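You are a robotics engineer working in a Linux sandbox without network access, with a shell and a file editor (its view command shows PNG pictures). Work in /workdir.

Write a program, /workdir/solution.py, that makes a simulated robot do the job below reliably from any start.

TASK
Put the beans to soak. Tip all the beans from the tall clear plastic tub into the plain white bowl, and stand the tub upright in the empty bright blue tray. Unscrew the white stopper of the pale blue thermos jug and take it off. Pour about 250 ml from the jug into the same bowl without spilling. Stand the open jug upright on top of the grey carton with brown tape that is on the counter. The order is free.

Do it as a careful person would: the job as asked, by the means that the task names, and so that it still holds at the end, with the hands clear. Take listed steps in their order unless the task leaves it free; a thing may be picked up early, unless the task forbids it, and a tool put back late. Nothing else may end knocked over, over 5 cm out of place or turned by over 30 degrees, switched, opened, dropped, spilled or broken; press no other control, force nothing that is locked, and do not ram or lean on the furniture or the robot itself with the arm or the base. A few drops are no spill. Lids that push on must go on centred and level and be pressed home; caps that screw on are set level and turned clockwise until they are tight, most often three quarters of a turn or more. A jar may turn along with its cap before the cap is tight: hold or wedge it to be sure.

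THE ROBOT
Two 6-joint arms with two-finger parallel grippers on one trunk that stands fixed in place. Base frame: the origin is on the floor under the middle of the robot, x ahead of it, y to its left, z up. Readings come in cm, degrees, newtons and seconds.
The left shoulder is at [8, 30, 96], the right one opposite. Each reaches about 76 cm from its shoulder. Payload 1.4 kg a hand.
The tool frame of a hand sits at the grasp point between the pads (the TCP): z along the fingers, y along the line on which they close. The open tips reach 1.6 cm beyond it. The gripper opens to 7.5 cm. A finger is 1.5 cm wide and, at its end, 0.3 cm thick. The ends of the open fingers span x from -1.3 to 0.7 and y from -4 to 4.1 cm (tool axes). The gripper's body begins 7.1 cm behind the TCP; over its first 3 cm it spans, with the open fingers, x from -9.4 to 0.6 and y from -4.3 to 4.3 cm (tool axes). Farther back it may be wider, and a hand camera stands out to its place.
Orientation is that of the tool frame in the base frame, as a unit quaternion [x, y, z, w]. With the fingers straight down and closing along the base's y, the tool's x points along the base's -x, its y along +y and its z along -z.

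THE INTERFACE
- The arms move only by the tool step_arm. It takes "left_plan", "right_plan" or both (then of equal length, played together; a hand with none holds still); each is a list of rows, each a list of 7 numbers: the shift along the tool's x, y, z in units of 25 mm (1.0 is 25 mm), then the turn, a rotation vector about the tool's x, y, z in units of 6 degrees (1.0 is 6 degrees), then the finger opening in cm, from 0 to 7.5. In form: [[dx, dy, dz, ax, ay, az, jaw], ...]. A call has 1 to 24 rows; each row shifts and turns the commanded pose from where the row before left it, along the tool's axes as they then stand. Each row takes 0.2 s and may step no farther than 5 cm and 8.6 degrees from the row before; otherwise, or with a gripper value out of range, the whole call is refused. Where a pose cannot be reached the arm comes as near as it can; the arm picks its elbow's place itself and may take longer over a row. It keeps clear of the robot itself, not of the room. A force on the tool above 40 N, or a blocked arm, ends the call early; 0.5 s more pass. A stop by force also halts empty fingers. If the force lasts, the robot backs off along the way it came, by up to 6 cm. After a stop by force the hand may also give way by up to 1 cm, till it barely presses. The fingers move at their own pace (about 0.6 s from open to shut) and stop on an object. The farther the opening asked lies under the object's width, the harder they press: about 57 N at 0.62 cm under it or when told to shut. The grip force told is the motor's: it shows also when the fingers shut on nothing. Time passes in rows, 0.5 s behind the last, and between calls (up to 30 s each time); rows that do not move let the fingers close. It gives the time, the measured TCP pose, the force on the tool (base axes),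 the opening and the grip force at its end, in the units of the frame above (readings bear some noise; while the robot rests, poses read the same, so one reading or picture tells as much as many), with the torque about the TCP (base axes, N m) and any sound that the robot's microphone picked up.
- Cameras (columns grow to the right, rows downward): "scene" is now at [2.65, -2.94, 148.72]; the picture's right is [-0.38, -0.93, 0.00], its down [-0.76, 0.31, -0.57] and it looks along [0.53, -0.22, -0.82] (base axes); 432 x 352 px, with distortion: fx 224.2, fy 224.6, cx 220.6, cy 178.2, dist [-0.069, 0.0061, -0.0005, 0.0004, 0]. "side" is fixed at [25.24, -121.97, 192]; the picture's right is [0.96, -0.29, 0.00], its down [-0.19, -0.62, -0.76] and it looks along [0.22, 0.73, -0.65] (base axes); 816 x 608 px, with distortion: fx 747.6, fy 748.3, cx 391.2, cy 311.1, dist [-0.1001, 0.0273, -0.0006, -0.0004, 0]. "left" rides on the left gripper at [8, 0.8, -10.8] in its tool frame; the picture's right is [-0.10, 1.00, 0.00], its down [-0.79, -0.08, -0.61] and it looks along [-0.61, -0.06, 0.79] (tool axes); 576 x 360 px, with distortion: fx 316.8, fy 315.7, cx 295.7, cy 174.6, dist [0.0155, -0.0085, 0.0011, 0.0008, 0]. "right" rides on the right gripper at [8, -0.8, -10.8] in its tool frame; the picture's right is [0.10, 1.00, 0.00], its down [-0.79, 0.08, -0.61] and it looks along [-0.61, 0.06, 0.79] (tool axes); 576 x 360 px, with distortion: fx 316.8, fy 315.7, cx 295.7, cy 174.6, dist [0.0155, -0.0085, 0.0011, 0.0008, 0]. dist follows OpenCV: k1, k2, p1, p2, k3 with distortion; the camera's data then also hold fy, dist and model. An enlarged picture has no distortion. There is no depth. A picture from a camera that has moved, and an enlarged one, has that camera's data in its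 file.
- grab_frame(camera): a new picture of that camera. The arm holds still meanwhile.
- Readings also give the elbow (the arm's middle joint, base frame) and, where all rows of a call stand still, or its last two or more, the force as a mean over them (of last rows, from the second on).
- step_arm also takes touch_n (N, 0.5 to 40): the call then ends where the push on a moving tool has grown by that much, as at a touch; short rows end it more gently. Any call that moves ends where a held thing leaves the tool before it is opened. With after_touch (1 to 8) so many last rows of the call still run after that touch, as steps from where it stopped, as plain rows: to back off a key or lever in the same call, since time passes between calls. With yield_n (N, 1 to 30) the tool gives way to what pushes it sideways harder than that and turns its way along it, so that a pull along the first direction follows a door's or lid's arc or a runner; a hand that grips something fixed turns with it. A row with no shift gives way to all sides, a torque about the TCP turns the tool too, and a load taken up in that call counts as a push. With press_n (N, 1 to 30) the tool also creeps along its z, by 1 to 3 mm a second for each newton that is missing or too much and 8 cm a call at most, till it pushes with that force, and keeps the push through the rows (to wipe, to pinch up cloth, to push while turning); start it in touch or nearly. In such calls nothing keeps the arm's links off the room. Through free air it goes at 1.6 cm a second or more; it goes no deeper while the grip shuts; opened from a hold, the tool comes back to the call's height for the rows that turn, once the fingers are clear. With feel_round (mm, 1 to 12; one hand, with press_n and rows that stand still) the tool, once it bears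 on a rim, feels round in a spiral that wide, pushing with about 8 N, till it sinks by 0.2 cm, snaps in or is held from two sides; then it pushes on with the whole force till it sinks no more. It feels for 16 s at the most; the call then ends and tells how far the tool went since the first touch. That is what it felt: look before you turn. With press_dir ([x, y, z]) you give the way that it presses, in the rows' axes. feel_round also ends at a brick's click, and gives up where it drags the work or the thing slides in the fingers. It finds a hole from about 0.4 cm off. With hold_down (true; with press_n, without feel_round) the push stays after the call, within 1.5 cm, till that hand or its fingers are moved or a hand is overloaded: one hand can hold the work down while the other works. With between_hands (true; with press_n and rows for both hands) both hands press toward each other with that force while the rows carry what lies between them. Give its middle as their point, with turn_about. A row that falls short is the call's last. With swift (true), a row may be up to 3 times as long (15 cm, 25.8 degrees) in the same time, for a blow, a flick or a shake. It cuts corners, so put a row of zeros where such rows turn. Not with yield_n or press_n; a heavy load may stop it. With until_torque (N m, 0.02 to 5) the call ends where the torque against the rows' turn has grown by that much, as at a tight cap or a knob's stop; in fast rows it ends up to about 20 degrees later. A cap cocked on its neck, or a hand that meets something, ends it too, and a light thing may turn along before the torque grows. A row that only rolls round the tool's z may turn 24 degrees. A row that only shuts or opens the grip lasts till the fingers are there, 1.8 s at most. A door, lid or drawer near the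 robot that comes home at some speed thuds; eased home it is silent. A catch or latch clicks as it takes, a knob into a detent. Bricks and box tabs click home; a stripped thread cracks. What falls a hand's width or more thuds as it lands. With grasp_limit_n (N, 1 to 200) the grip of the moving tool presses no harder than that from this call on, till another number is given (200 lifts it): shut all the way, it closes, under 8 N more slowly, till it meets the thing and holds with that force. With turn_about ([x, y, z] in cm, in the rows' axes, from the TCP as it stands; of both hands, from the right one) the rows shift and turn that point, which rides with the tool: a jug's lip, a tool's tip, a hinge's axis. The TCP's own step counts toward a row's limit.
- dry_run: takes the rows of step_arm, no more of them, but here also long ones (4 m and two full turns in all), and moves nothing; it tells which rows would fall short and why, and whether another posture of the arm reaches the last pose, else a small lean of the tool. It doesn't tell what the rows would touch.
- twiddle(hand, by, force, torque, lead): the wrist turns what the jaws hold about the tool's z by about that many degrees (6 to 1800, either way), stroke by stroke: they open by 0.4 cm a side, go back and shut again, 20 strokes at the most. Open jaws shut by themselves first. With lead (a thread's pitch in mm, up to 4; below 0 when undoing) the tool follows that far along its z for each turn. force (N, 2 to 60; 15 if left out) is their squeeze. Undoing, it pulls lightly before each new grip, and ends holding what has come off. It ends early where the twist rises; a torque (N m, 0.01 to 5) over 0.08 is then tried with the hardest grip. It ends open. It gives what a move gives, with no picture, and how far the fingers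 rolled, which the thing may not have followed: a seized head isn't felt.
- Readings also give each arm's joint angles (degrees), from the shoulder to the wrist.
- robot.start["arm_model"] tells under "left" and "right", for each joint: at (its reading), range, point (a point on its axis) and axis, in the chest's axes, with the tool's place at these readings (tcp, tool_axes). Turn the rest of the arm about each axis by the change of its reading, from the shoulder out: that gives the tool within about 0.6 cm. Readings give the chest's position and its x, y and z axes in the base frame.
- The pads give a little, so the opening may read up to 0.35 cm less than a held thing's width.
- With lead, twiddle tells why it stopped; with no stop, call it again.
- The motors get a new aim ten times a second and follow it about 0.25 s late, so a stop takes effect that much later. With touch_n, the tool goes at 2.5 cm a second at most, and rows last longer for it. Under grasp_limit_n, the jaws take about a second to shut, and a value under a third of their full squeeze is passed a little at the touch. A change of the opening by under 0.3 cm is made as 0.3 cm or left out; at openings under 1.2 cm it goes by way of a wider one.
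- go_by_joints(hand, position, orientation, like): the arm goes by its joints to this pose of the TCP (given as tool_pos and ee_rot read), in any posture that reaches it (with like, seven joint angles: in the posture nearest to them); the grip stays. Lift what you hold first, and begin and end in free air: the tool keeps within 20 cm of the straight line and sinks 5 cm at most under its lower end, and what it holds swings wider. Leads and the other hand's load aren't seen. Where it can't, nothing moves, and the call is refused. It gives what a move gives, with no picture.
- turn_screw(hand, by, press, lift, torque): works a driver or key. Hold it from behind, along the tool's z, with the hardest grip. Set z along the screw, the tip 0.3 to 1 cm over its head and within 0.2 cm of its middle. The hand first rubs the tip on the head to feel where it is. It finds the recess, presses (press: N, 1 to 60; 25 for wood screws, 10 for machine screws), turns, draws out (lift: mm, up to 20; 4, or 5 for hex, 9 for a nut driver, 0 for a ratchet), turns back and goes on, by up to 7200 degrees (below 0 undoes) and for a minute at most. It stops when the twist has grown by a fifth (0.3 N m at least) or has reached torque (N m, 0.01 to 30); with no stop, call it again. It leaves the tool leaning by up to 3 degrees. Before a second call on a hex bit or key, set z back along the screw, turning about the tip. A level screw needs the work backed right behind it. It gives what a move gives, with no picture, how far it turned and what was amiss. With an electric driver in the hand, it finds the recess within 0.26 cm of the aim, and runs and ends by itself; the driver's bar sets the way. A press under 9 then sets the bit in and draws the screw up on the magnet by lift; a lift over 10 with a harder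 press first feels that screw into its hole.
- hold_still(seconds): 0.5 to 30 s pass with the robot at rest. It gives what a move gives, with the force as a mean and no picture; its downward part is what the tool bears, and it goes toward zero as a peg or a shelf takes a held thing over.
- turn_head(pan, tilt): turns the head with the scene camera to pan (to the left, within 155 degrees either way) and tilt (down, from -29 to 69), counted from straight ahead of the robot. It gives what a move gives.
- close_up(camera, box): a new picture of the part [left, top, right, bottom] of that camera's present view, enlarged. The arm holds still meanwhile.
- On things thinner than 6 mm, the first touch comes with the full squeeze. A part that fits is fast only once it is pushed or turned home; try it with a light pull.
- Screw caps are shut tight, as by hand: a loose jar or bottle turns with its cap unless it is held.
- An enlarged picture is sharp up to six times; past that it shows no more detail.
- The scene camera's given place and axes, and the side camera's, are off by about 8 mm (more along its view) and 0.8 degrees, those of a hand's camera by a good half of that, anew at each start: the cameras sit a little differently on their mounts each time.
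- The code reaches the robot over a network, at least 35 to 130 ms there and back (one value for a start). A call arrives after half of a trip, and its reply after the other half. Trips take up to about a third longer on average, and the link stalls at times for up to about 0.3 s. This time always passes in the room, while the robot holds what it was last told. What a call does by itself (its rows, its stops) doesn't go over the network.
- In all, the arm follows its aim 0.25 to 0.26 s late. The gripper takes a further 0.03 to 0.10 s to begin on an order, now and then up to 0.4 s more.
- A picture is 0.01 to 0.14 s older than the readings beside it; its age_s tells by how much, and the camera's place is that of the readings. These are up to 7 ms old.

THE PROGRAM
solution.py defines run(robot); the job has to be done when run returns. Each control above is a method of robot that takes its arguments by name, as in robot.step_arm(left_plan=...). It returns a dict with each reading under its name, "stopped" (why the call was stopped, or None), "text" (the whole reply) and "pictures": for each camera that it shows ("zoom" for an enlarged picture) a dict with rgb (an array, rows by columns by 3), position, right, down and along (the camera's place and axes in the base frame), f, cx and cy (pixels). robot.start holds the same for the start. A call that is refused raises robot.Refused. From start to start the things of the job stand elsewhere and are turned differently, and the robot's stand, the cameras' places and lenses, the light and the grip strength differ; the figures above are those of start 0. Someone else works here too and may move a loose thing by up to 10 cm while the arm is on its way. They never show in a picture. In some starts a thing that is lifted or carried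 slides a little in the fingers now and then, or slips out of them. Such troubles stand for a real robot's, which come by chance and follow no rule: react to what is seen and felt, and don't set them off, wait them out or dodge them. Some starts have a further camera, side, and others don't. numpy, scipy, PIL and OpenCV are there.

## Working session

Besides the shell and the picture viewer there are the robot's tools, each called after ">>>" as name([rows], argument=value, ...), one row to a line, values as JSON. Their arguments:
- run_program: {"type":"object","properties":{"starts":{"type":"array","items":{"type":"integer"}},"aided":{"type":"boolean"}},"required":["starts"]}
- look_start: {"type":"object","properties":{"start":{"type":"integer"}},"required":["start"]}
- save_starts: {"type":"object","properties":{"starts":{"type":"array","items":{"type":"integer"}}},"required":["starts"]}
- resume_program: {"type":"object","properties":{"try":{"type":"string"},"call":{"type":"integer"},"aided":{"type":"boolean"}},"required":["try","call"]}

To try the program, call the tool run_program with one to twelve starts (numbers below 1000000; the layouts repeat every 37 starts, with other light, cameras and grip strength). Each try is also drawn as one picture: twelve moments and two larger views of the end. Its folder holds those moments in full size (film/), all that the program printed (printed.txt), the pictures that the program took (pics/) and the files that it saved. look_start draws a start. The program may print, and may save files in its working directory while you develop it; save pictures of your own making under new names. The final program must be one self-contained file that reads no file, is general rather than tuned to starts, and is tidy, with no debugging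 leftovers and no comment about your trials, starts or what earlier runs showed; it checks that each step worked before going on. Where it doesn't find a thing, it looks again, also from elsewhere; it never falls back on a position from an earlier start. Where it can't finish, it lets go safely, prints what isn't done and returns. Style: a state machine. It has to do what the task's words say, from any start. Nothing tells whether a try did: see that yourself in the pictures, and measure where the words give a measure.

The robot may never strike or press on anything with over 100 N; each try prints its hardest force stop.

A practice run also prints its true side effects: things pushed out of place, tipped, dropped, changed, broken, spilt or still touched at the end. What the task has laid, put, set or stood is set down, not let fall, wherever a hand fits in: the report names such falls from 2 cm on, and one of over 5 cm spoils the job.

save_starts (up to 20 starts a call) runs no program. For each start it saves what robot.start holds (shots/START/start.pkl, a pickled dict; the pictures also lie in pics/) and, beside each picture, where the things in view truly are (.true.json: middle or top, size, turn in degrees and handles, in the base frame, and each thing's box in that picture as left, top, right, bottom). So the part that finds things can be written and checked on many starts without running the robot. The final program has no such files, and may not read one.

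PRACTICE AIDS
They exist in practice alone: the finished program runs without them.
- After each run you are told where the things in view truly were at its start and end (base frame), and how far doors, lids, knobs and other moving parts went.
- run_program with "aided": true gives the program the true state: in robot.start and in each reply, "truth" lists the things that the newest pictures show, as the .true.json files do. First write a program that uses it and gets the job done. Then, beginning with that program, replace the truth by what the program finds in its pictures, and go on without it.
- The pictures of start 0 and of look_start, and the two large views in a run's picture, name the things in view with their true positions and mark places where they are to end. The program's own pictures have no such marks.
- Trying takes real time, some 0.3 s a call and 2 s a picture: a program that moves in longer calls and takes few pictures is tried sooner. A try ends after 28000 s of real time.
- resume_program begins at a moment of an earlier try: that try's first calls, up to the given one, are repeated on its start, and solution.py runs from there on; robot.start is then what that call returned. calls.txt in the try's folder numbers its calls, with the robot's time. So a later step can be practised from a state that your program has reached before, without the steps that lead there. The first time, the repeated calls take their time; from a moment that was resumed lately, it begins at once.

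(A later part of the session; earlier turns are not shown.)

```bash
cd /workdir && cat src/50_plans.py src/60_arm.py
```

```text
# ---------------------------------------------------------------- plans for the single steps

KNOB_GRIP, HANDLE_GRIP = KNOB_TOP - 0.8, 10.3          # heights of the TCP over the jug's foot
HANDLE_JAW, WIDE_JAW = 5.0, 7.5
STAND_OFF = 9.0
HEAVY = 4.0
JUG_WEIGHT, JUG_CENTRE = 13.0, (0.0, 0.0, 8.0)
TUB_WEIGHT, TUB_LIP = 1.5, (TUB_PROFILE[-1][0], 0.0, TUB_PROFILE[-1][1])
JUG_TILTS = np.arange(60.0, 111.0, 5.0)
TUB_TILTS = np.arange(35.0, 136.0, 10.0)


def reaching(grasp, rise=1.0):
    """The poses by which a hand comes to a grasp, the grasp last."""
    return backed(grasp[..., None, :, :], STAND_OFF * np.array([1.0, 0.5, 0.0]), rise * np.array([1.0, 0.0, 0.0]))


def knob_grasp(foot, yaw, pitch):
    return aim(foot + KNOB_GRIP * Z, yaw, pitch) @ shift(0.3 * Z)


def handle_grasp(holder, jug):
    """The fingers take the upright bar of the handle from the side, with the jug towards the other arm."""
    return jug @ aim((-HANDLE_REACH, 0.0, HANDLE_GRIP), 90.0 * holder.side, 12.0) @ shift(1.5 * Z)


def jug_load(jug, tool, weight=JUG_WEIGHT):
    return Load("jug", inverse(tool) @ jug, JUG_POINTS, weight, JUG_CENTRE)


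def longest_run(fit):
    """Length and end of the longest run of True along the last axis."""
    runs = np.zeros(fit.shape, int)
    for k in range(fit.shape[-1]):
        runs[..., k] = (runs[..., k - 1] + 1) * fit[..., k]
    return runs.max(-1), runs.argmax(-1)


def hold_cost(holder, turner, at, yaw, solids):
    """How ill the jug stands there for one hand to hold and lift it, and for the other to unscrew it."""
    jug = shift(at) @ spin(Z, yaw)
    grasp = handle_grasp(holder, jug)
    cost = holder.cost(reaching(grasp), solids, HANDLE_JAW, margin=3.0, least=1.0)
    lifted = shift(scaled([1.0, 12.0], Z)) @ grasp[:, None]
    cost += holder.strain(lifted, jug_load(jug[0], grasp[0])).max(-1)
    turns = bearing(at - turner.root)[:, None] + np.arange(-60.0, 61.0, 5.0)
    fit = turner.strain(knob_grasp(at[:, None], turns, 10.0)) < 0.5
    fit &= wrap(holder.side * (turns - yaw[:, None]) - 120.0) > 0
    stroke = 5.0 * (longest_run(fit)[0] - 1)
    return cost + np.where(stroke >= 50.0, 6.0 * shortfall(stroke, 90.0), np.inf)


def plan_jug_move(holder, turner, jug, solids, bare):
    """A way to carry the jug by its knob towards a good stand: the grasp and the jug's poses."""
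    x, y, swing = grid(np.arange(COUNTER_EDGE + 9.0, 60.0, 2.5), jug.at[1] + np.arange(-35.0, 36.0, 2.5),
                       np.arange(-110.0, -59.0, 12.5))
    at = vector(x, y, COUNTER)
    yaw = bearing(at - holder.root) + holder.side * swing
    room = gap(carried(shift(at) @ spin(Z, yaw), JUG_POINTS), solids).min(-1)
    keep = (room > 2.5) & bare(at, 7.5)
    at, yaw = at[keep], yaw[keep]
    cost = hold_cost(holder, turner, at, yaw, solids) + shortfall(room[keep], 6.0) + length(at - jug.at) / 60.0
    turn = wrap(yaw - jug.yaw)
    at, turn, cost = np.vstack([at, at]), np.append(turn, turn - 360.0 * np.sign(turn)), np.tile(cost, 2)
    moves = np.maximum(np.ceil(abs(turn) / 110.0), 1.0)
    cost += 0.6 * moves + abs(turn) / 400.0
    t = np.linspace(0.0, 1.0, 11)
    hung = replace(NO_LOAD, weight=JUG_WEIGHT)
    yaws, pitches = grid(bearing(jug.at - holder.root) + np.arange(-90.0, 91.0, 7.5), [20.0, 30.0])
    grasps = knob_grasp(jug.at, yaws, pitches)
    taking = holder.cost(reaching(grasps), solids + solids_of("jug", jug)[3:], WIDE_JAW)
    for k in np.argsort(cost)[:min(400, np.isfinite(cost).sum())]:
        for lead in (1.0, 2.0):
            feet = jug.at + scaled(np.minimum(lead * t, 1.0), at[k] - jug.at)
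            path = shift(feet) @ spin(Z, jug.yaw + turn[k] / moves[k] * t ** lead)
            rest = shift(feet[-1]) @ spin(Z, jug.yaw + turn[k] * np.linspace(1.0 / moves[k], 1.0, 11))
            room = gap(carried(np.concatenate([path, rest]), JUG_POINTS), solids).min(-1)
            if room.min() < min(2.5, room[0] - 0.3):
                continue
            tools = shift(2.0 * Z) @ path @ (inverse(jug.pose) @ grasps)[:, None]
            costs = taking + holder.cost(tools, solids, WIDE_JAW, hung) + holder.strain(backed(tools[:, -1], 5.0, 2.0))
            if costs.min() < 1.5:
                return grasps[np.argmin(costs)], path
    raise Setback("found no way to turn the jug's handle towards a hand")


def plan_strokes(turner, foot, solids):
    """The pitch and the first and last yaw of the strokes on the knob."""
    pitches = np.array([20.0, 15.0, 10.0])
    yaws = bearing(foot - turner.root) + np.arange(-70.0, 71.0, 4.0)
    tools = knob_grasp(foot, yaws, pitches[:, None])
    paths = np.stack([tools, backed(tools, 3.0, 1.5), backed(tools, 0.0, 3.0)], -3)
    count, end = longest_run(turner.cost(paths, solids, WIDE_JAW, margin=4.0) < 0.5)
    best = int(np.argmax(np.minimum(count, 21)))
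    if count[best] < 9:
        raise Setback("there is no room to turn the stopper")
    spare = max(count[best] - 23, 0) // 2
    return pitches[best], yaws[end[best] - count[best] + 1 + spare], yaws[end[best] - spare]


def plan_stopper_place(turner, load, solids, bare):
    """The tool pose that stands the stopper on a bare part of the counter, away from the work."""
    x, y, swing = grid(np.arange(COUNTER_EDGE + 7.0, 48.0, 4.0), turner.root[1] + np.arange(-40.0, 41.0, 4.0),
                       [-30.0, 0.0, 30.0])
    at = vector(x, y, COUNTER)
    room = gap(at + Z, solids)
    keep = (room > 6.0) & bare(at, 5.0)
    at, room = at[keep], room[keep]
    tools = aim(at, bearing(at - turner.root) + swing[keep], 33.0)
    lowest = carried(tools @ load.pose, load.points)[..., 2].min(-1)
    tools = shift(scaled(COUNTER - lowest, Z)) @ tools
    paths = backed(tools[:, None], np.array([0.0, 0.0, 4.0]), np.array([0.0, 8.0, 4.0]))
    costs = turner.cost(paths, solids, WIDE_JAW, load, margin=5.0) + 2.0 * shortfall(room, 22.0)
    return tools[cheapest(costs + abs(at[:, 1] - turner.root[1]) / 200.0, "found no place for the stopper")]


def pouring(arm, load, lip, spot, yaw, roll, tilts, solids, jaw, margin):
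    """Paths that tilt the held vessel towards each yaw with its lip over the spot, as low as is safe."""
    vessel = (shift(spot[:, None]) @ spin(Z, yaw[:, None]) @ spin(Y, tilts) @ shift(np.negative(lip))
              @ spin(Z, roll[:, None]))
    tools = load.tool_at(vessel)
    hopeful = np.isfinite(arm.strain(tools[:, len(tilts) // 2]))
    for _ in range(5):
        tools[hopeful, :, 2, 3] += np.maximum(margin - arm.clearance(tools[hopeful], solids, jaw, load), 0.0)
    return tools


def pour_options(holder, load, bowl, solids, eye):
    """Tool poses for the jug at each of JUG_TILTS, with costs; the head camera has to see into the bowl."""
    yaws = holder.side * np.arange(-180.0, -19.0, 5.0)
    spots = bowl.at + (BOWL_HEIGHT + 4.0) * Z - 2.5 * heading(yaws)
    tools = pouring(holder, load, JUG_LIP, spots, yaws, 0.0 * yaws, JUG_TILTS, solids + FURNITURE, 2.0, 3.0)
    hidden = shortfall(abs(wrap(yaws + 180.0 - bearing(eye - bowl.at))), 100.0)
    fall = carried(tools @ load.pose, np.array([JUG_LIP]))[:, JUG_TILTS >= 70.0, 0, 2].mean(-1) - spots[:, 2]
    short = np.isinf(holder.strain(tools, load)).sum(-1)
    return tools, holder.cost(tools[:, JUG_TILTS <= 95.0], solids, 2.0, load) + 6.0 * hidden + fall / 5.0 + short


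def carton_options(holder, load, carton, solids):
    """Tool poses that stand the jug on the carton, with costs that favour its middle."""
    u, v, swing = grid(np.arange(-6.0, 6.1, 1.5), [-1.0, 0.0, 1.0], np.arange(-130.0, -29.0, 10.0))
    at = carried(carton.pose, vector(u, v, CARTON_SIZE[2]))
    tools = load.tool_at(shift(at) @ spin(Z, bearing(at - holder.root) + holder.side * swing))
    return tools, (holder.strain(backed(tools[:, None], 0.0, np.array([0.0, 4.0])), load).max(-1)
                   + holder.cost(reaching(tools), solids + FURNITURE, HANDLE_JAW, margin=2.5)
                   + (u / 7.0) ** 2 + (v / 1.5) ** 2)


def tub_grasp(foot, yaw, pitch):
    """The fingers take the tub from the side, as low as the camera under them allows."""
    camera = -carried(aim(np.zeros(3), 0.0, pitch), hand_points(WIDE_JAW))[..., 2].min(-1)
    return aim(foot + scaled(np.maximum(camera + 1.2, 4.5), Z), yaw, pitch)


def tub_load(tub, tool, weight=TUB_WEIGHT):
    return Load("tub", inverse(tool) @ tub, TUB_POINTS, weight, (0.0, 0.0, 3.0))


def tipping_options(arm, load, bowl, solids):
    """Paths that tip the tub over the bowl, with their costs. The tub's yaw is that of the fingers."""
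    swing, roll = grid(np.arange(-130.0, 131.0, 10.0), np.arange(-105.0, 106.0, 15.0))
    yaws = bearing(bowl.at - arm.root) + swing - roll
    spots = bowl.at + (BOWL_HEIGHT + 1.5) * Z - 1.5 * heading(yaws)
    tools = pouring(arm, load, TUB_LIP, spots, yaws, roll, TUB_TILTS, solids + FURNITURE, WIDE_JAW, 2.3)
    fall = carried(tools @ load.pose, load.points)[..., 2].min(-1)[:, TUB_TILTS >= 90.0].mean(-1) - spots[:, 2]
    return tools, arm.cost(tools, solids + FURNITURE, WIDE_JAW, load, margin=1.5) + fall / 4.0 + abs(roll) / 200.0


def showing_options(arm, load, eye, solids):
    """Tool poses at which the head camera looks straight into the tub, with their costs."""
    x, y, z, yaw = grid([32.0, 40.0, 48.0], arm.side * np.array([0.0, 10.0, 20.0]), COUNTER + np.array([18.0, 26.0]),
                        arm.side * np.arange(-90.0, 1.0, 10.0))
    at = vector(x, y, z)
    way = scaled(1.0 / length(eye - at), eye - at)
    tools = load.tool_at(shift(at) @ spin(Z, bearing(way)) @ spin(Y, np.degrees(np.arccos(way[:, 2])))
                         @ spin(Z, yaw - bearing(way)))
    aside = length(np.cross(arm.links(arm.solve(tools)) - at[:, None], way[:, None])).min(-1)
    return tools, arm.cost(tools[:, None], solids + FURNITURE, WIDE_JAW, load, 6.0) + 6.0 * shortfall(aside, 14.0)


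def tray_options(arm, load, tray, solids):
    """Paths from over the rim down to the tray's floor, with their costs. Leaning back adds reach."""
    u, v, swing, lean = grid(np.linspace(-1.0, 1.0, 11), np.linspace(-1.0, 1.0, 15), [-15.0, 0.0, 15.0],
                             [0.0, 4.0, 8.0, 12.0])
    half = np.divide(TRAY_FLOOR[:2], 2) - TUB_PROFILE[0][0]
    at = carried(tray.pose, vector(u * half[0], v * half[1], TRAY_FLOOR[2]))
    wall = np.minimum((1 - abs(u)) * half[0], (1 - abs(v)) * half[1])
    leans = lean[:, None] + np.array([16.0, 6.0, 0.0])
    feet = at[:, None] + scaled(np.array([9.5, 4.0, 0.0]) + leans / 18.0, Z)
    paths = load.tool_at(shift(feet) @ spin(Z, (bearing(at - arm.root) + swing)[:, None]) @ spin(Y, -leans))
    paths[..., 2, 3] += np.maximum(COUNTER + 0.6 - carried(paths, hand_points(WIDE_JAW))[..., 2].min(-1), 0.0)
    costs = arm.cost(paths, solids, WIDE_JAW, margin=2.0, least=0.2)
    return paths, costs + 2.0 * shortfall(wall, 3.5) + (lean / 8.0) ** 2


def plan_tub_grasp(arms, tub, uses, solids):
    """The arm and the grasp that are best for taking the tub and for all its uses (option functions)."""
    options, totals = [], []
    for arm in arms:
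        for pitch in (23.0, 27.0, 32.0):
            grasps = tub_grasp(tub.at, bearing(tub.at - arm.root) + np.arange(-90.0, 91.0, 7.5), pitch)
            paths = np.concatenate([reaching(grasps, 2.0), backed(grasps, 0.0, 6.0)[:, None]], 1)
            costs = arm.cost(paths, solids, WIDE_JAW, margin=4.0, least=1.0)
            load = tub_load(shift(tub.at), tub_grasp(tub.at, 0.0, pitch))
            total = costs.min() + (32.0 - pitch) / 15.0
            for use in uses:
                total += use(arm, load)[1].min() if np.isfinite(total) else 0.0
            options.append((arm, grasps[np.argmin(costs)]))
            totals.append(total)
    return options[cheapest(totals, "found no grasp on the tub")]


# ---------------------------------------------------------------- driving an arm

class Arm(Linkage):
    """Drives one arm, with poses as the head camera sees them.

    The bias is what the arm reads beyond that. Its joints are soft, so the command leads the goal by the
    load's sag and by a trim. Under the jug that lead is so long that step_arm takes the arm for blocked and
    lets it sink, so heavy loads go by short joint moves.
    """

    def __init__(self, robot, hand):
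        super().__init__(hand)
        self.robot = robot
        self.bias = np.zeros(3)
        self.read(robot.start)
        self.command = self.goal = self.pose
        self.trim = np.zeros(6)
        self.jaw = WIDE_JAW
        self.hold = None                # the part that the fingers are round
        self.load = NO_LOAD
        self.source = None              # the pose that the load was taken from
        self.home = aim((15.0, 62.0 * self.side, 112.0), 72.0 * self.side, 30.0)

    def read(self, reply):
        self.pose = shift(reply[f"{self.hand}_tool_pos"] - self.bias)
        self.pose[:3, :3] = Rotation.from_quat(reply[f"{self.hand}_ee_rot"]).as_matrix()
        self.opening = reply[f"{self.hand}_opening"]
        if reply.get("stopped"):
            self.command = self.goal = self.pose
            raise Setback(f"the {self.hand} arm was {reply['stopped']}")

    def feel(self):
        self.read(self.robot.hold_still(seconds=0.5))

    @property
    def gripping(self):
        return self.hold is not None and self.hold.openings[0] < self.opening < self.hold.openings[1]

    @property
    def held(self):
        """The pose of what the hand holds."""
        return self.pose @ self.load.pose

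    @property
    def parked(self):
        return length(origin(self.goal) - origin(self.home)) < 1.0

    def correct(self, offset):
        """Take note that the hand is truly that far from where it was thought to be."""
        self.bias, self.root = self.bias - offset, self.root + offset
        self.pose, self.goal, self.command = shift(offset) @ np.stack([self.pose, self.goal, self.command])

    def lead(self, goals, share):
        """The joint angles to command for the goals, bearing that share of the load's weight."""
        q = self.solve(goals)
        return np.clip(q + self.load.weight * share * self.sag(q, self.load) + self.trim, JOINT_LOW, JOINT_HIGH)

    def hop(self, goal, share=1.0):
        """A short move by the joints. It also sets the command anew, which rows can only shift."""
        q = self.lead(goal, share)
        command = self.place(q)[0]
        try:
            reply = self.robot.go_by_joints(hand=self.hand, position=(origin(command) + self.bias).tolist(),
                                            orientation=Rotation.from_matrix(command[:3, :3]).as_quat().tolist(),
                                            like=np.insert(q, 2, 0.0).tolist())
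        except self.robot.Refused as refusal:
            raise Setback(f"the {self.hand} arm cannot go there: {refusal}") from None
        self.command, self.goal = command, goal
        self.read(reply)

    def play(self, rows, **options):
        for first in range(0, len(rows), 24):
            self.read(self.robot.step_arm(**{f"{self.hand}_plan": rows[first:first + 24]}, **options))

    def follow(self, goals):
        """Go through the goals, one a row or one a hop."""
        if self.load.weight > HEAVY:
            for goal in goals:
                self.hop(goal)
            return
        rows = []
        for target in self.place(self.lead(np.asarray(goals), 1.0))[0]:
            for pose in blend(self.command, target, fractions(steps_between(self.command, target, 4.8, 8.4))):
                step = inverse(self.command) @ pose
                rows.append([float(v) for v in (*origin(step) / 2.5, *rotvec(step) / 6.0, self.jaw)])
                self.command = pose
        self.goal = goals[-1]
        self.play(rows)

    def glide(self, goal, cm=1.5, deg=4.0):
        self.follow(blend(self.goal, goal, fractions(steps_between(self.goal, goal, cm, deg))))

    def unfold(self):
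        """Leave the start for home by a way that rises before it turns, as the things are not known yet."""
        at = origin(self.pose)
        top = aim((at[0], at[1], 119.0), bearing(at - self.root), 35.0)
        raised = shift(max(COUNTER + 8.5 - at[2], 0.1) * Z) @ self.pose
        self.follow(np.concatenate([blend(self.pose, raised, fractions(3)), blend(raised, top, fractions(12)),
                                    self.sweep(top, shift(7.0 * Z) @ self.home, 14), [self.home]]))

    def travel(self, goal, solids):
        path = self.route(self.goal, goal, solids + FURNITURE, self.jaw, self.load)
        self.follow(path if 0.0 < self.load.weight <= HEAVY else path[::-2][::-1])

    def settle(self, within=0.3, tries=3):
        """Trim the command until the tool rests at its goal."""
        for attempt in range(tries):
            miss = inverse(self.pose) @ self.goal
            if length(origin(miss)) < within and length(rotvec(miss)) < 5.0 * within:
                return
            if length(origin(miss)) < 3.0 or attempt:
                self.trim = np.clip(self.trim + 0.8 * (self.solve(self.goal) - self.solve(self.pose)), -2.5, 2.5)
            self.hop(self.goal)

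    def relax(self, times=1):
        """Stop pushing against what the hand holds or touches."""
        self.trim = np.zeros(6)
        for _ in range(times):
            self.hop(self.pose)

    def set_jaw(self, jaw):
        self.jaw = jaw
        self.play([[0.0] * 6 + [jaw]] * 3, grasp_limit_n=self.hold.squeeze)

    def check_grip(self):
        if not self.gripping:
            raise Setback(f"the {self.hand} hand has no good grip")

    def lift(self, load, rise):
        """Take up a load and raise it."""
        self.load, self.source = load, self.pose @ load.pose
        for pose, share in zip(blend(self.goal, shift(rise * Z) @ self.goal, fractions(5)), fractions(5)):
            self.hop(pose, share)

    def weigh(self):
        """Find a heavy load's weight from how far the arm stays under its goal."""
        load = self.load
        give = np.radians(self.sag(self.solve(self.goal), load)) ** 2 @ STIFFNESS * 100.0
        for _ in range(5):
            wanted, reached = placed(np.stack([self.goal, self.pose]) @ load.pose, load.centre)[:, 2]
            if abs(wanted - reached) < 0.6:
                break
            load.weight = float(np.clip(load.weight + 0.8 * (wanted - reached) / give, 5.0, 15.0))
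            self.hop(self.goal)

    def land(self, goal):
        """Lower the load on to what is under the goal, and take the hand's push and pull off it."""
        self.glide(shift(1.5 * Z) @ goal, 2.0)
        self.settle(0.5, 2)
        if self.load.weight > HEAVY:
            for share in 1.0 - fractions(10):
                self.hop(shift(1.5 * share * Z) @ goal, share)
        else:
            for depth in (0.5, 1.3, 2.1, 2.9, 3.7):
                self.glide(shift(-depth * Z) @ goal, 0.4)
                if origin(self.pose)[2] - origin(self.goal)[2] > 1.2:
                    break
        self.load = replace(self.load, weight=0.0)
        self.relax(2)
```

```bash
cd /workdir && cat src/70_view.py src/72_models.py src/74_eyes.py
```

```text
# ---------------------------------------------------------------- pictures, and fitting outlines to them

class View:
    """A picture with its camera."""

    def __init__(self, picture, mount=np.eye(4)):
        self.rgb = np.asarray(picture["rgb"], np.float32)
        self.pose = shift(picture["position"])
        self.pose[:3, :3] = np.transpose([picture[name] for name in ("right", "down", "along")])
        self.pose = self.pose @ mount
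        self.eye = origin(self.pose)
        self.focal = np.array([picture["f"], picture.get("fy", picture["f"])])
        self.centre = np.array([picture["cx"], picture["cy"]])
        self.bend = picture.get("dist", (0.0, 0.0))[:2]
        self.size = np.array(self.rgb.shape[1::-1])
        self.fields = {}

    def pixels(self, points):
        local = (points - self.eye) @ self.pose[:3, :3]
        flat = local[..., :2] / np.maximum(local[..., 2:], 0.1)
        square = np.minimum(dot(flat, flat), 3.0)
        return self.centre + self.focal * scaled(1.0 + square * (self.bend[0] + square * self.bend[1]), flat)

    def shows(self, points, margin=0.0):
        pixels = self.pixels(points)
        return ((pixels >= margin) & (pixels <= self.size - 1 - margin)).all(-1)

    def read(self, image, pixels):
        """The image's values at the pixels; zero outside it."""
        rows = pixels.reshape(-1, pixels.shape[-2], 2).astype(np.float32)
        values = [cv2.remap(image, rows[k:k + 30000], None, cv2.INTER_LINEAR) for k in range(0, len(rows), 30000)]
        return np.concatenate(values).reshape(pixels.shape[:-1] + image.shape[2:])

    def brightness(self, points):
        return self.read(self.rgb, self.pixels(points)).mean((-2, -1))

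    def edges(self, blur):
        """Thin edges as vectors at twice the angle of their normals, blurred; about 1 long on a clear edge."""
        if not self.fields:
            tone = cv2.GaussianBlur(np.log(self.rgb + 25.0), (0, 0), 1.0)
            down, right = np.gradient(tone, axis=(0, 1))
            field = ((right + 1j * down) ** 2).sum(-1)
            power, normal = abs(field).astype(np.float32), np.exp(0.5j * np.angle(field))
            here = np.dstack(np.meshgrid(*map(np.arange, self.size)))
            step = np.dstack([normal.real, normal.imag])
            crest = power >= np.maximum(self.read(power, here + step), self.read(power, here - step))
            field *= crest / (power + 0.02 ** 2)
            self.fields[0.0] = np.dstack([field.real, field.imag]).astype(np.float32)
        if blur not in self.fields:
            self.fields[blur] = cv2.GaussianBlur(self.fields[0.0], (0, 0), blur) * 2.5 * blur
        return self.fields[blur]

    def eye_of(self, pose):
        """Where the camera is in the frame of a thing at that pose."""
        return carried(inverse(pose), self.eye[None])[0]

    def match(self, poses, outline, blur):
        """For each pose, the share of the outline that lies on edges of the picture."""
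        starts, ends = (self.pixels(carried(poses, outline[:, k])) for k in (0, 1))
        right, down = np.moveaxis(ends - starts, -1, 0)
        field = self.read(self.edges(blur), (starts + ends) / 2)
        agreement = (field[..., 0] * (down ** 2 - right ** 2) - 2.0 * field[..., 1] * right * down)
        return np.clip(agreement / (right ** 2 + down ** 2 + 1e-9), -0.2, 1.0).mean(-1)

    def fit(self, model, pose, spread, pivot=(0.0, 0.0, 0.0)):
        """The pose near the given one at which the model's outline matches best, and that match.

        The spread says how far to search: three shifts, then three turns about the pivot, in the model's axes.
        """
        def posed(steps):
            return pose @ shift(pivot + steps[..., :3]) @ twist(steps[..., 3:]) @ shift(np.negative(pivot))

        spread, dice = np.asarray(spread, float), np.random.default_rng(0)
        reach = self.focal[0] * spread[:3].max() / length(carried(pose, np.array([pivot]))[0] - self.eye)
        trials = dice.uniform(-1.0, 1.0, (4000, 6)) * [1.0, 1.0, 1.0, 0.5, 0.5, 0.5]
        best = np.zeros((1, 6))
        for blur in np.geomspace(max(reach / 9.0, 1.5), 1.2, 6).round(1).repeat(2):
            outline = model(self.eye_of(posed(best[0] * spread)))
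            scores = self.match(posed(trials * spread), outline, blur) - 0.01 * dot(trials, trials)
            best = trials[np.argsort(-scores)[:40]]
            parents = best[dice.integers(40, size=(3, 600))]
            trials = parents[0] + 0.6 * (parents[1] - parents[2]) + dice.normal(size=(600, 6)) * blur / reach / 2.0
            trials = np.vstack([best, np.clip(trials, -1.2, 1.2)])
        pose = posed(best[0] * spread)
        return pose, float(self.match(pose[None], outline, 1.5)[0])


# Outlines are short strokes (n x 2 ends x 3) in a thing's own frame, as seen from an eye in that frame.

def strokes(corners, spacing):
    """Strokes of about that length along a line through the corners."""
    corners = np.asarray(corners, float)
    way = np.append(0.0, np.cumsum(length(np.diff(corners, axis=0))))
    marks = np.linspace(0.0, way[-1], max(round(way[-1] / spacing), 1) + 1)
    points = np.transpose([np.interp(marks, way, axis) for axis in corners.T])
    return np.stack([points[:-1], points[1:]], 1)


def hoop(radius, height, spacing):
    return strokes(ring(radius, height, 48)[np.arange(-1, 48)], spacing)


def flanks(profile, eye, spacing):
    """Where the sight lines graze a round thing."""
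    found = [np.zeros((0, 2, 3))]
    for (r0, h0), (r1, h1) in zip(profile, profile[1:]):
        cosine = (r0 + (r1 - r0) / (h1 - h0) * (eye[2] - h0)) / length(eye[:2])
        for side in (-1.0, 1.0) if abs(cosine) < 1.0 else ():
            out = heading(bearing(eye) + side * math.degrees(math.acos(cosine)))
            found.append(strokes([r0 * out + h0 * Z, r1 * out + h1 * Z], spacing))
    return np.concatenate(found)


def tube(corners, radius, eye, spacing):
    core = strokes(corners, spacing)
    across = np.cross(core[:, 1] - core[:, 0], core[:, 0] - eye)
    across = scaled(radius / length(across), across)[:, None]
    return np.concatenate([core + across, core - across])


def unhidden(outline, profile, eye):
    """The strokes that the round thing with this profile does not hide."""
    middles = outline.mean(1)
    rays = scaled(1.0 / length(eye - middles), eye - middles)
    probes = middles[:, None] + scaled(np.geomspace(0.5, 22.0, 24), rays[:, None])
    radii, heights = np.transpose(profile)
    return outline[(length(probes[..., :2]) > np.interp(probes[..., 2], heights, radii, 0.0, 0.0) - 0.12).all(-1)]


FINGER = [(-4.03, 3.75, -3.54), (-1.45, 3.75, 0.42), (-0.3, 3.75, 1.53), (0.71, 3.75, 1.38), (0.71, 4.0, 1.28),
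          (0.71, 4.46, -1.32), (0.71, 5.49, -3.74)]
JUG_SHAPE = [(6.5, 1.05), (6.5, 16.7), (5.6, 18.2), (4.7, 18.8), (4.6, 19.5), (3.15, 21.2), (3.15, 24.2)]
KNOB_SHAPE = [(1.6, 24.2), (1.6, 24.6), (1.9, 25.9), (1.3, 26.35)]
SPOUT = [(2.4, 2.05), (3.55, 0.7), (3.8, 0.0), (3.55, -0.7), (2.4, -2.05)]
HANDLE = [(-6.5, 0.0, 16.55), (-10.6, 0.0, 16.2), (-11.65, 0.0, 14.8), (-11.65, 0.0, 7.7), (-10.8, 0.0, 6.4),
          (-6.5, 0.0, 4.0)]
SPOUT_GAP = 2.85 * heading(np.arange(-20.0, 21.0, 10.0)) + JUG_LIP[2] * Z


def fingers_outline(eye):
    finger = strokes(FINGER, 0.3)
    return np.concatenate([finger, finger * (1.0, -1.0, 1.0)])


def neck_outline(eye, spacing):
    (radius, low), (_, high) = JUG_SHAPE[-2:]
    rim = np.vstack([radius * heading(np.arange(45.0, 316.0, 10.0)), vector(*np.transpose(SPOUT[::-1]), 0.0)])
    turn = wrap(bearing(rim - eye) - bearing(-eye))
    parts = [strokes(np.vstack([rim, rim[:1]]) + z * Z, spacing) for z in (low, high)]
    parts += [strokes([rim[k] + low * Z, rim[k] + high * Z], spacing / 2) for k in (turn.argmin(), turn.argmax())]
    return np.concatenate(parts)


def knob_outline(eye, spacing):
    parts = [flanks(KNOB_SHAPE, eye, spacing / 2), hoop(*KNOB_SHAPE[2], spacing), hoop(*KNOB_SHAPE[3], spacing)]
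    return unhidden(np.concatenate(parts + [neck_outline(eye, spacing)]), JUG_SHAPE + KNOB_SHAPE, eye)


def top_outline(eye):
    return np.concatenate([knob_outline(eye, 0.35), unhidden(flanks(JUG_SHAPE[1:-1], eye, 0.5), JUG_SHAPE, eye)])


def handle_outline(eye):
    parts = [tube(HANDLE, HANDLE_RADIUS, eye, 0.4), flanks(JUG_SHAPE[:2], eye, 0.6)]
    return unhidden(np.concatenate(parts), JUG_SHAPE, eye)


def body_outline(eye):
    return unhidden(np.concatenate([flanks(JUG_SHAPE[:-1], eye, 0.8), hoop(*JUG_SHAPE[0], 0.8)]), JUG_SHAPE, eye)


def bare_jug_outline(eye):
    return np.concatenate([body_outline(eye), knob_outline(eye, 0.8)])


def loop_outline(eye):
    return unhidden(tube(HANDLE, HANDLE_RADIUS, eye, 0.8), JUG_SHAPE, eye)


def jug_outline(eye):
    return np.concatenate([bare_jug_outline(eye), loop_outline(eye)])


def held_jug_outline(eye):
    mouth = np.vstack([2.55 * heading(np.arange(45.0, 316.0, 10.0)), 0.83 * vector(*np.transpose(SPOUT[::-1]), 0.0)])
    mouth = strokes(np.vstack([mouth, mouth[:1]]) + JUG_LIP[2] * Z, 0.5)
    return np.concatenate([body_outline(eye), unhidden(np.concatenate([neck_outline(eye, 0.5), mouth]), JUG_SHAPE, eye)])


def open_jug_outline(eye):
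    return np.concatenate([held_jug_outline(eye), loop_outline(eye)])


def tub_outline(eye):
    foot = unhidden(hoop(*TUB_PROFILE[0], 0.6), TUB_PROFILE, eye)
    return np.concatenate([flanks(TUB_PROFILE, eye, 0.4), hoop(*TUB_PROFILE[-1], 0.5), foot])


def bowl_outline(eye):
    return hoop(BOWL_RADIUS, BOWL_HEIGHT, 0.6)


def corners(size, height):
    return vector([1.0, -1.0, -1.0, 1.0, 1.0], [1.0, 1.0, -1.0, -1.0, 1.0], 0.0) * size / 2 + height * Z


def carton_outline(eye):
    top, foot = corners(CARTON_SIZE, CARTON_SIZE[2]), corners(CARTON_SIZE, 0.0)
    lines = [top] + [[top[0] * (1, 0, 1) + side * TAPE_WIDTH * Y, top[1] * (1, 0, 1) + side * TAPE_WIDTH * Y]
                     for side in (-0.5, 0.5)]
    for k in range(4):
        middle = (foot[k] + foot[k + 1]) / 2
        if dot(eye - middle, middle) > 0:
            lines.append([top[k], foot[k], foot[k + 1], top[k + 1]])
    return np.concatenate([strokes(line, 1.2) for line in lines])


def tray_outline(eye):
    rims = [corners(np.add(TRAY_SIZE, grown), height) for grown, height in ((0.3, 7.1), (-2.1, 7.4))]
    return np.concatenate([strokes([0.9 * a + 0.1 * b, 0.1 * a + 0.9 * b], 1.0)
                           for rim in rims for a, b in zip(rim, rim[1:])])


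@dataclass
class Part:
    """An outline to be fitted, the point that it is turned about, and the least match that counts."""
    outline: callable
    middle: np.ndarray
    least_match: float


@dataclass
class Look(Part):
    """How a whole thing looks: its size, and where it has which colour (a round thing with x towards the eye)."""
    reach: float
    patches: dict
    boxy: bool = False


@dataclass
class Hold(Part):
    """A part that a hand takes: the jaw on the way in, the openings of a good grip, and the way out (back, up)."""
    thing: str
    jaw: float
    openings: tuple
    way_out: tuple
    squeeze: float = 200.0


BY_KNOB = Hold(top_outline, 24.0 * Z, 0.27, "jug", WIDE_JAW, (2.7, 4.2), (5.0, 3.0))
BY_HANDLE = Hold(handle_outline, vector(-HANDLE_REACH, 0.0, 11.0), 0.3, "jug", HANDLE_JAW, (1.0, 2.4), (STAND_OFF, 0.0))
BY_SIDES = Hold(tub_outline, 5.5 * Z, 0.3, "tub", WIDE_JAW, (5.2, 7.7), (6.0, 3.0), 20.0)
LOOKS = {
    "jug": Look(jug_outline, 13.0 * Z, 0.4, 19.0,
                {"pale blue": vector(*grid([5.0], [-4.0, 0.0, 4.0], [4.0, 9.0, 14.0, 18.0]))}),
    "bowl": Look(bowl_outline, BOWL_HEIGHT * Z, 0.6, 14.0, {"white": ring(7.8, BOWL_HEIGHT)}),
    "tray": Look(tray_outline, 7.0 * Z, 0.6, 24.0,
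                 {"bright blue": vector(*grid([-10.0, 0.0, 10.0], [-14.0, -5.0, 5.0, 14.0], [7.5]))}, True),
    "carton": Look(carton_outline, 8.0 * Z, 0.42, 20.0,
                   {"tape": vector(np.linspace(-11.0, 11.0, 9), 0.0, 9.0),
                    "light grey": vector(*grid([-10.0, -6.0, 6.0, 10.0], [-5.0, 5.0], [9.0]))}, True),
    "tub": Look(tub_outline, 5.5 * Z, 0.55, 11.0, {"milky": vector(*grid([2.5], [-1.7, 0.0, 1.7], [2.0, 6.0, 10.0]))}),
}
OPEN_JUG = replace(LOOKS["jug"], outline=open_jug_outline)
HELD_JUG = replace(LOOKS["jug"], outline=held_jug_outline, least_match=0.42)

# log(blue / red), log(green / red) and log(brightness), and how far each may be off
COLOURS = {
    "pale blue": ((0.16, 0.13, 5.1), (0.1, 0.09, 0.5)),
    "white": ((0.0, 0.0, 5.5), (0.09, 0.08, 0.25)),
    "bright blue": ((0.78, 0.49, 5.0), (0.25, 0.18, 0.6)),
    "tape": ((-0.75, -0.19, 4.9), (0.22, 0.1, 0.4)),
    "light grey": ((0.02, 0.03, 5.35), (0.09, 0.08, 0.35)),
    "milky": ((-0.05, -0.04, 4.85), (0.12, 0.1, 0.3)),
    "beans": ((-0.75, -0.7, 3.8), (0.25, 0.25, 0.5)),
    "counter": ((-0.43, -0.41, 4.5), (0.2, 0.18, 0.7)),
}


def likeness(view, colour):
    """How much each pixel is like the colour, from 0 to 1."""
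    red, green, blue = np.moveaxis(np.log(cv2.GaussianBlur(view.rgb, (0, 0), 0.8) + 5.0), -1, 0)
    tones = np.dstack([blue - red, green - red, (red + green + blue) / 3.0])
    middle, spread = COLOURS[colour]
    return np.exp(-0.5 * length((tones - middle) / spread) ** 2).astype(np.float32)


def candidates(view, look, places):
    """Poses at the places where the wide picture looks most like the thing, the best first."""
    if look.boxy:
        poses = (shift(places[:, None]) @ spin(Z, np.arange(0.0, 180.0, 10.0))).reshape(-1, 4, 4)
    else:
        poses = shift(places) @ spin(Z, bearing(view.eye - places))
    scores = np.mean([view.read(likeness(view, colour), view.pixels(carried(poses, points))).mean(-1)
                      for colour, points in look.patches.items()], 0)
    keep = np.argsort(-scores)[:2500]
    poses, scores = poses[keep], scores[keep]
    eye = vector(0.0 if look.boxy else 50.0, 0.0, view.eye[2] - COUNTER)
    scores *= 0.15 + view.match(poses, look.outline(eye), 2.0)
    for _ in range(3):
        if scores.max() > 0.08:
            best = poses[np.argmax(scores)]
            scores[length(origin(poses) - origin(best)) < 8.0] = 0.0
            yield best


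def candidates(view, look, places):
    """Poses at the places where the wide picture looks most like the thing, the best first."""
    if look.boxy:
        poses = (shift(places[:, None]) @ spin(Z, np.arange(0.0, 180.0, 10.0))).reshape(-1, 4, 4)
    else:
        poses = shift(places) @ spin(Z, bearing(view.eye - places))
    scores = np.mean([view.read(likeness(view, colour), view.pixels(carried(poses, points))).mean(-1)
                      for colour, points in look.patches.items()], 0)
    keep = np.argsort(-scores)[:2500]
    poses, scores = poses[keep], scores[keep]
    eye = vector(0.0 if look.boxy else 50.0, 0.0, view.eye[2] - COUNTER)
    scores *= 0.15 + view.match(poses, look.outline(eye), 2.0)
    found = []
    while len(found) < 3 and scores.max() > 0.08:
        found.append(poses[np.argmax(scores)])
        scores[length(origin(poses) - origin(found[-1])) < 8.0] = 0.0
    return found


def turned_jug(view, look, pose):
    """The jug's pose turned to match its handle; the dark gap in the spout helps where the handle is hidden."""
    turns = np.arange(0.0, 360.0, 3.0)
    poses = pose @ spin(Z, turns)
    outlines = [look.outline(view.eye_of(p)) for p in poses]
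    scores = np.array([(view.match(p[None], o, 2.0)[0] - 0.25) * len(o) for p, o in zip(poses, outlines)])
    near = abs(wrap(turns - turns[np.argmax(scores)])) < 35.0
    scores -= 12.0 * np.log(view.brightness(carried(poses, SPOUT_GAP)) + 20.0)
    return poses[near][np.argmax(scores[near])]


class Eyes:
    """Finds things with the head camera, and steers the hands by their own cameras."""

    def __init__(self, robot):
        self.robot = robot
        self.mounts = {camera: np.eye(4) for camera in ("scene", "left", "right")}
        self.wide = View(robot.start["pictures"]["scene"])
        self.floor_plan = None
        self.clutter = []

    # ------------------------------------------------------------ the cameras

    def take(self, camera):
        return View(self.robot.grab_frame(camera=camera)["pictures"][camera], self.mounts[camera])

    def remount(self, camera, view, correction):
        """From now on, move the camera as the correction moves this view."""
        self.mounts[camera] = self.mounts[camera] @ inverse(view.pose) @ correction @ view.pose

    def calibrate(self, arm):
        """Find how a hand's camera sits on its mount, from the open fingers that it sees at the start."""
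        view = View(self.robot.start["pictures"][arm.hand])
        seen, match = view.fit(fingers_outline, arm.pose, (1.2, 1.2, 1.2, 0.0, 0.0, 0.0))
        if match > 0.35:
            self.remount(arm.hand, view, arm.pose @ inverse(seen))

    def level(self, feet):
        """Correct the head camera by the feet of things that all stand on the counter; gives the correction."""
        eye, along = self.wide.eye, self.wide.pose[:3, 2]
        doubt = np.array([0.014, 0.014, 0.9])
        slopes = doubt * vector(feet[:, 1] - eye[1], eye[0] - feet[:, 0], along[2])
        fix = doubt * np.linalg.solve(slopes.T @ slopes + 0.4 ** 2 * np.eye(3), slopes.T @ (COUNTER - feet[:, 2]))
        correction = shift(eye + fix[2] * along) @ twist(np.degrees([fix[0], fix[1], 0.0])) @ shift(-eye)
        self.remount("scene", self.wide, correction)
        return correction

    def glance(self):
        self.wide = self.take("scene")

    def face(self, point):
        way = point - self.wide.eye
        tilt = math.degrees(math.atan2(-way[2], length(way[:2])))
        self.robot.turn_head(pan=float(bearing(way)), tilt=min(tilt, 65.0))
        self.glance()

    def close_up(self, point, reach):
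        """An enlarged picture of what lies within that reach of the point."""
        if not self.wide.shows(point, 0.8 * reach * self.wide.focal[0] / length(point - self.wide.eye)):
            self.face(point)
        rim = point + reach * np.vstack([self.wide.pose[:3, :2].T, -self.wide.pose[:3, :2].T])
        pixels = np.clip(self.wide.pixels(rim), 0, self.wide.size - 1)
        reply = self.robot.close_up(camera="scene", box=[int(v) for v in (*pixels.min(0), *pixels.max(0))])
        return View(reply["pictures"]["zoom"], self.mounts["scene"])

    # ------------------------------------------------------------ finding things

    def inspect(self, look, pose, spread):
        """The pose near the given one at which a close look shows the thing, and the match."""
        return self.close_up(placed(pose, look.middle), look.reach).fit(look.outline, pose, spread, look.middle)

    def scan(self, look, places):
        """The best pose near any of the places, and its match."""
        spread, fits = (4.0, 4.0, 3.0, 2.0, 2.0, 8.0), [(None, 0.0)]
        for pose in candidates(self.wide, look, places):
            view = self.close_up(placed(pose, look.middle), look.reach)
            if look.outline in (jug_outline, open_jug_outline):
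                pose = turned_jug(view, look, view.fit(bare_jug_outline, pose, spread, look.middle)[0])
            fits.append(view.fit(look.outline, pose, spread, look.middle))
        return max(fits, key=lambda fit: fit[1])

    def search(self, look, places):
        """The pose of a thing near one of the places, or None. Looks again with the head turned, if need be."""
        self.glance()
        for aside in (0.0, 35.0, -35.0, None):
            pose, match = self.scan(look, places)
            if match > look.least_match:
                return pose
            if aside is not None:
                self.face(places.mean(0) + aside * Y)
        return None

    def standing(self, look, pose, floor=COUNTER):
        """The thing seen at that pose, moved along the line of sight until it stands on the floor."""
        ray = placed(pose, look.middle) - self.wide.eye
        at = self.wide.eye + ray * (floor + look.middle[2] - self.wide.eye[2]) / ray[2] - look.middle
        return Thing(at, float(bearing(pose[:3, 0])))

    def sight(self, arm, pose, reach):
        """Where the hand's camera sees the thing that it expects at the pose, or None."""
        view, part = self.take(arm.hand), arm.hold
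        view.eye -= arm.bias
        seen, match = view.fit(part.outline, pose, (reach, reach, reach, 8.0, 8.0, 6.0), part.middle)
        near = length(placed(seen, part.middle) - placed(pose, part.middle)) < 4.5
        return seen if near and match > part.least_match else None

    # ------------------------------------------------------------ the rest of the counter

    def chart(self, things):
        """Note where the counter is bare or covered only by the known things, and where tall clutter stands."""
        self.face(np.mean([thing.at for thing in things.values()], 0) - 8.0 * X)
        view = self.wide
        mask = (likeness(view, "counter") > 0.1).astype(np.uint8)
        for name, thing in things.items():
            for x, y, low, high, radius, hx, hy, yaw in solids_of(name, thing):
                box = carried(shift((x, y, 0.0)) @ spin(Z, math.degrees(yaw)), corners((2 * hx, 2 * hy, 0.0), 0.0))
                points = box[:, None] + np.vstack([ring(radius + 1.5, low), ring(radius + 1.5, high)])
                cv2.fillConvexPoly(mask, cv2.convexHull(view.pixels(points.reshape(-1, 3)).astype(np.int32)), 1)
        mask = cv2.medianBlur(mask, 5).astype(np.float32)
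        self.floor_plan, self.clutter = (view, mask), []
        for way in np.arange(-75.0, 76.0, 3.0):
            feet = vector(*view.eye[:2], COUNTER) + scaled(np.arange(36.0, 110.0), heading(way))
            hidden = view.read(1.0 - mask, view.pixels(feet[:, None] + scaled(np.arange(12.0), Z))).mean(-1) > 0.9
            hidden &= (feet[:, 0] > COUNTER_EDGE + 10.0) & (feet[:, 0] < 90.0)
            if hidden.any():
                middle = feet[hidden.argmax()] + 9.0 * heading(way)
                self.clutter.append(solid(middle, COUNTER, COUNTER + 22.0, 3.5, (5.5, 0.0), way))

    def bare(self, places, radius):
        view, mask = self.floor_plan
        probes = places[:, None] + np.vstack([ring(radius, 0.0), ring(radius / 2, 0.0, 5)])
        return view.read(mask, view.pixels(probes)).min(-1) > 0.5

    # ------------------------------------------------------------ what is in the vessels

    def is_open(self, jug):
        """Whether the jug's mouth is dark, where the stopper would be white."""
        view = self.close_up(jug.at + JUG_LIP[2] * Z, 10.0)
        return view.brightness(jug.at + ring(1.0, JUG_LIP[2])) < 100.0

    def bowl_view(self, bowl):
        """A close look at the bowl, and where its foot is in that picture."""
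        look = LOOKS["bowl"]
        view = self.close_up(bowl.at + 5.0 * Z, 12.0)
        pose, match = view.fit(look.outline, bowl.pose, (2.0, 2.0, 0.0, 0.0, 0.0, 0.0), look.middle)
        if match < 0.35:
            raise Setback("the bowl is not where it was")
        return view, origin(pose)

    def water_in(self, bowl):
        """Millilitres in the bowl, from the height at which its far wall turns darker and bluer."""
        view, foot = self.bowl_view(bowl)
        step = 0.04
        heights = np.arange(BOWL_INSIDE[0][1], 7.5, step)
        radii = radius_at(BOWL_INSIDE, heights)
        ways = heading(bearing(foot - view.eye) + np.arange(-115.0, 116.0, 3.0))
        wall = foot + scaled(radii[:, None], ways) + scaled(heights[:, None], Z)
        tones = view.read(np.log(cv2.GaussianBlur(view.rgb, (0, 0), 0.8) + 10.0), view.pixels(wall))
        red, _, blue = np.moveaxis(tones[8:] - tones[:-8], -1, 0)
        scores = (np.clip(red / 0.1, -1.0, 1.0) + np.clip((red - blue) / 0.04, -1.0, 1.0)).mean(-1) / 2
        return float(math.pi * step * np.sum(radii[:scores.argmax() + 4] ** 2)) if scores.max() > 0.35 else 0.0

    def beans_in_bowl(self, bowl):
        """Whether a dark heap lies in the white bowl."""
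        view, foot = self.bowl_view(bowl)
        return view.brightness(foot + ring(1.5, 3.0)) < 0.75 * view.brightness(foot + ring(8.3, 7.4, 36))

    def beans_in_tub(self, tub):
        """Whether beans show in the tub, which is held with its mouth towards the head."""
        radius, height = TUB_PROFILE[-1]
        view = self.close_up(placed(tub, height * Z), 9.0)
        mouth, match = view.fit(lambda eye: hoop(radius, height, 0.3), tub, (3.5, 3.5, 3.5, 0.0, 0.0, 0.0), height * Z)
        inside = np.vstack([ring(r, height, round(40 * r)) for r in np.arange(0.2, radius - 0.8, 0.15)])
        beans = view.read(likeness(view, "beans"), view.pixels(carried(mouth, inside))) > 0.3
        return match > 0.4 and beans.mean() > 0.012
```

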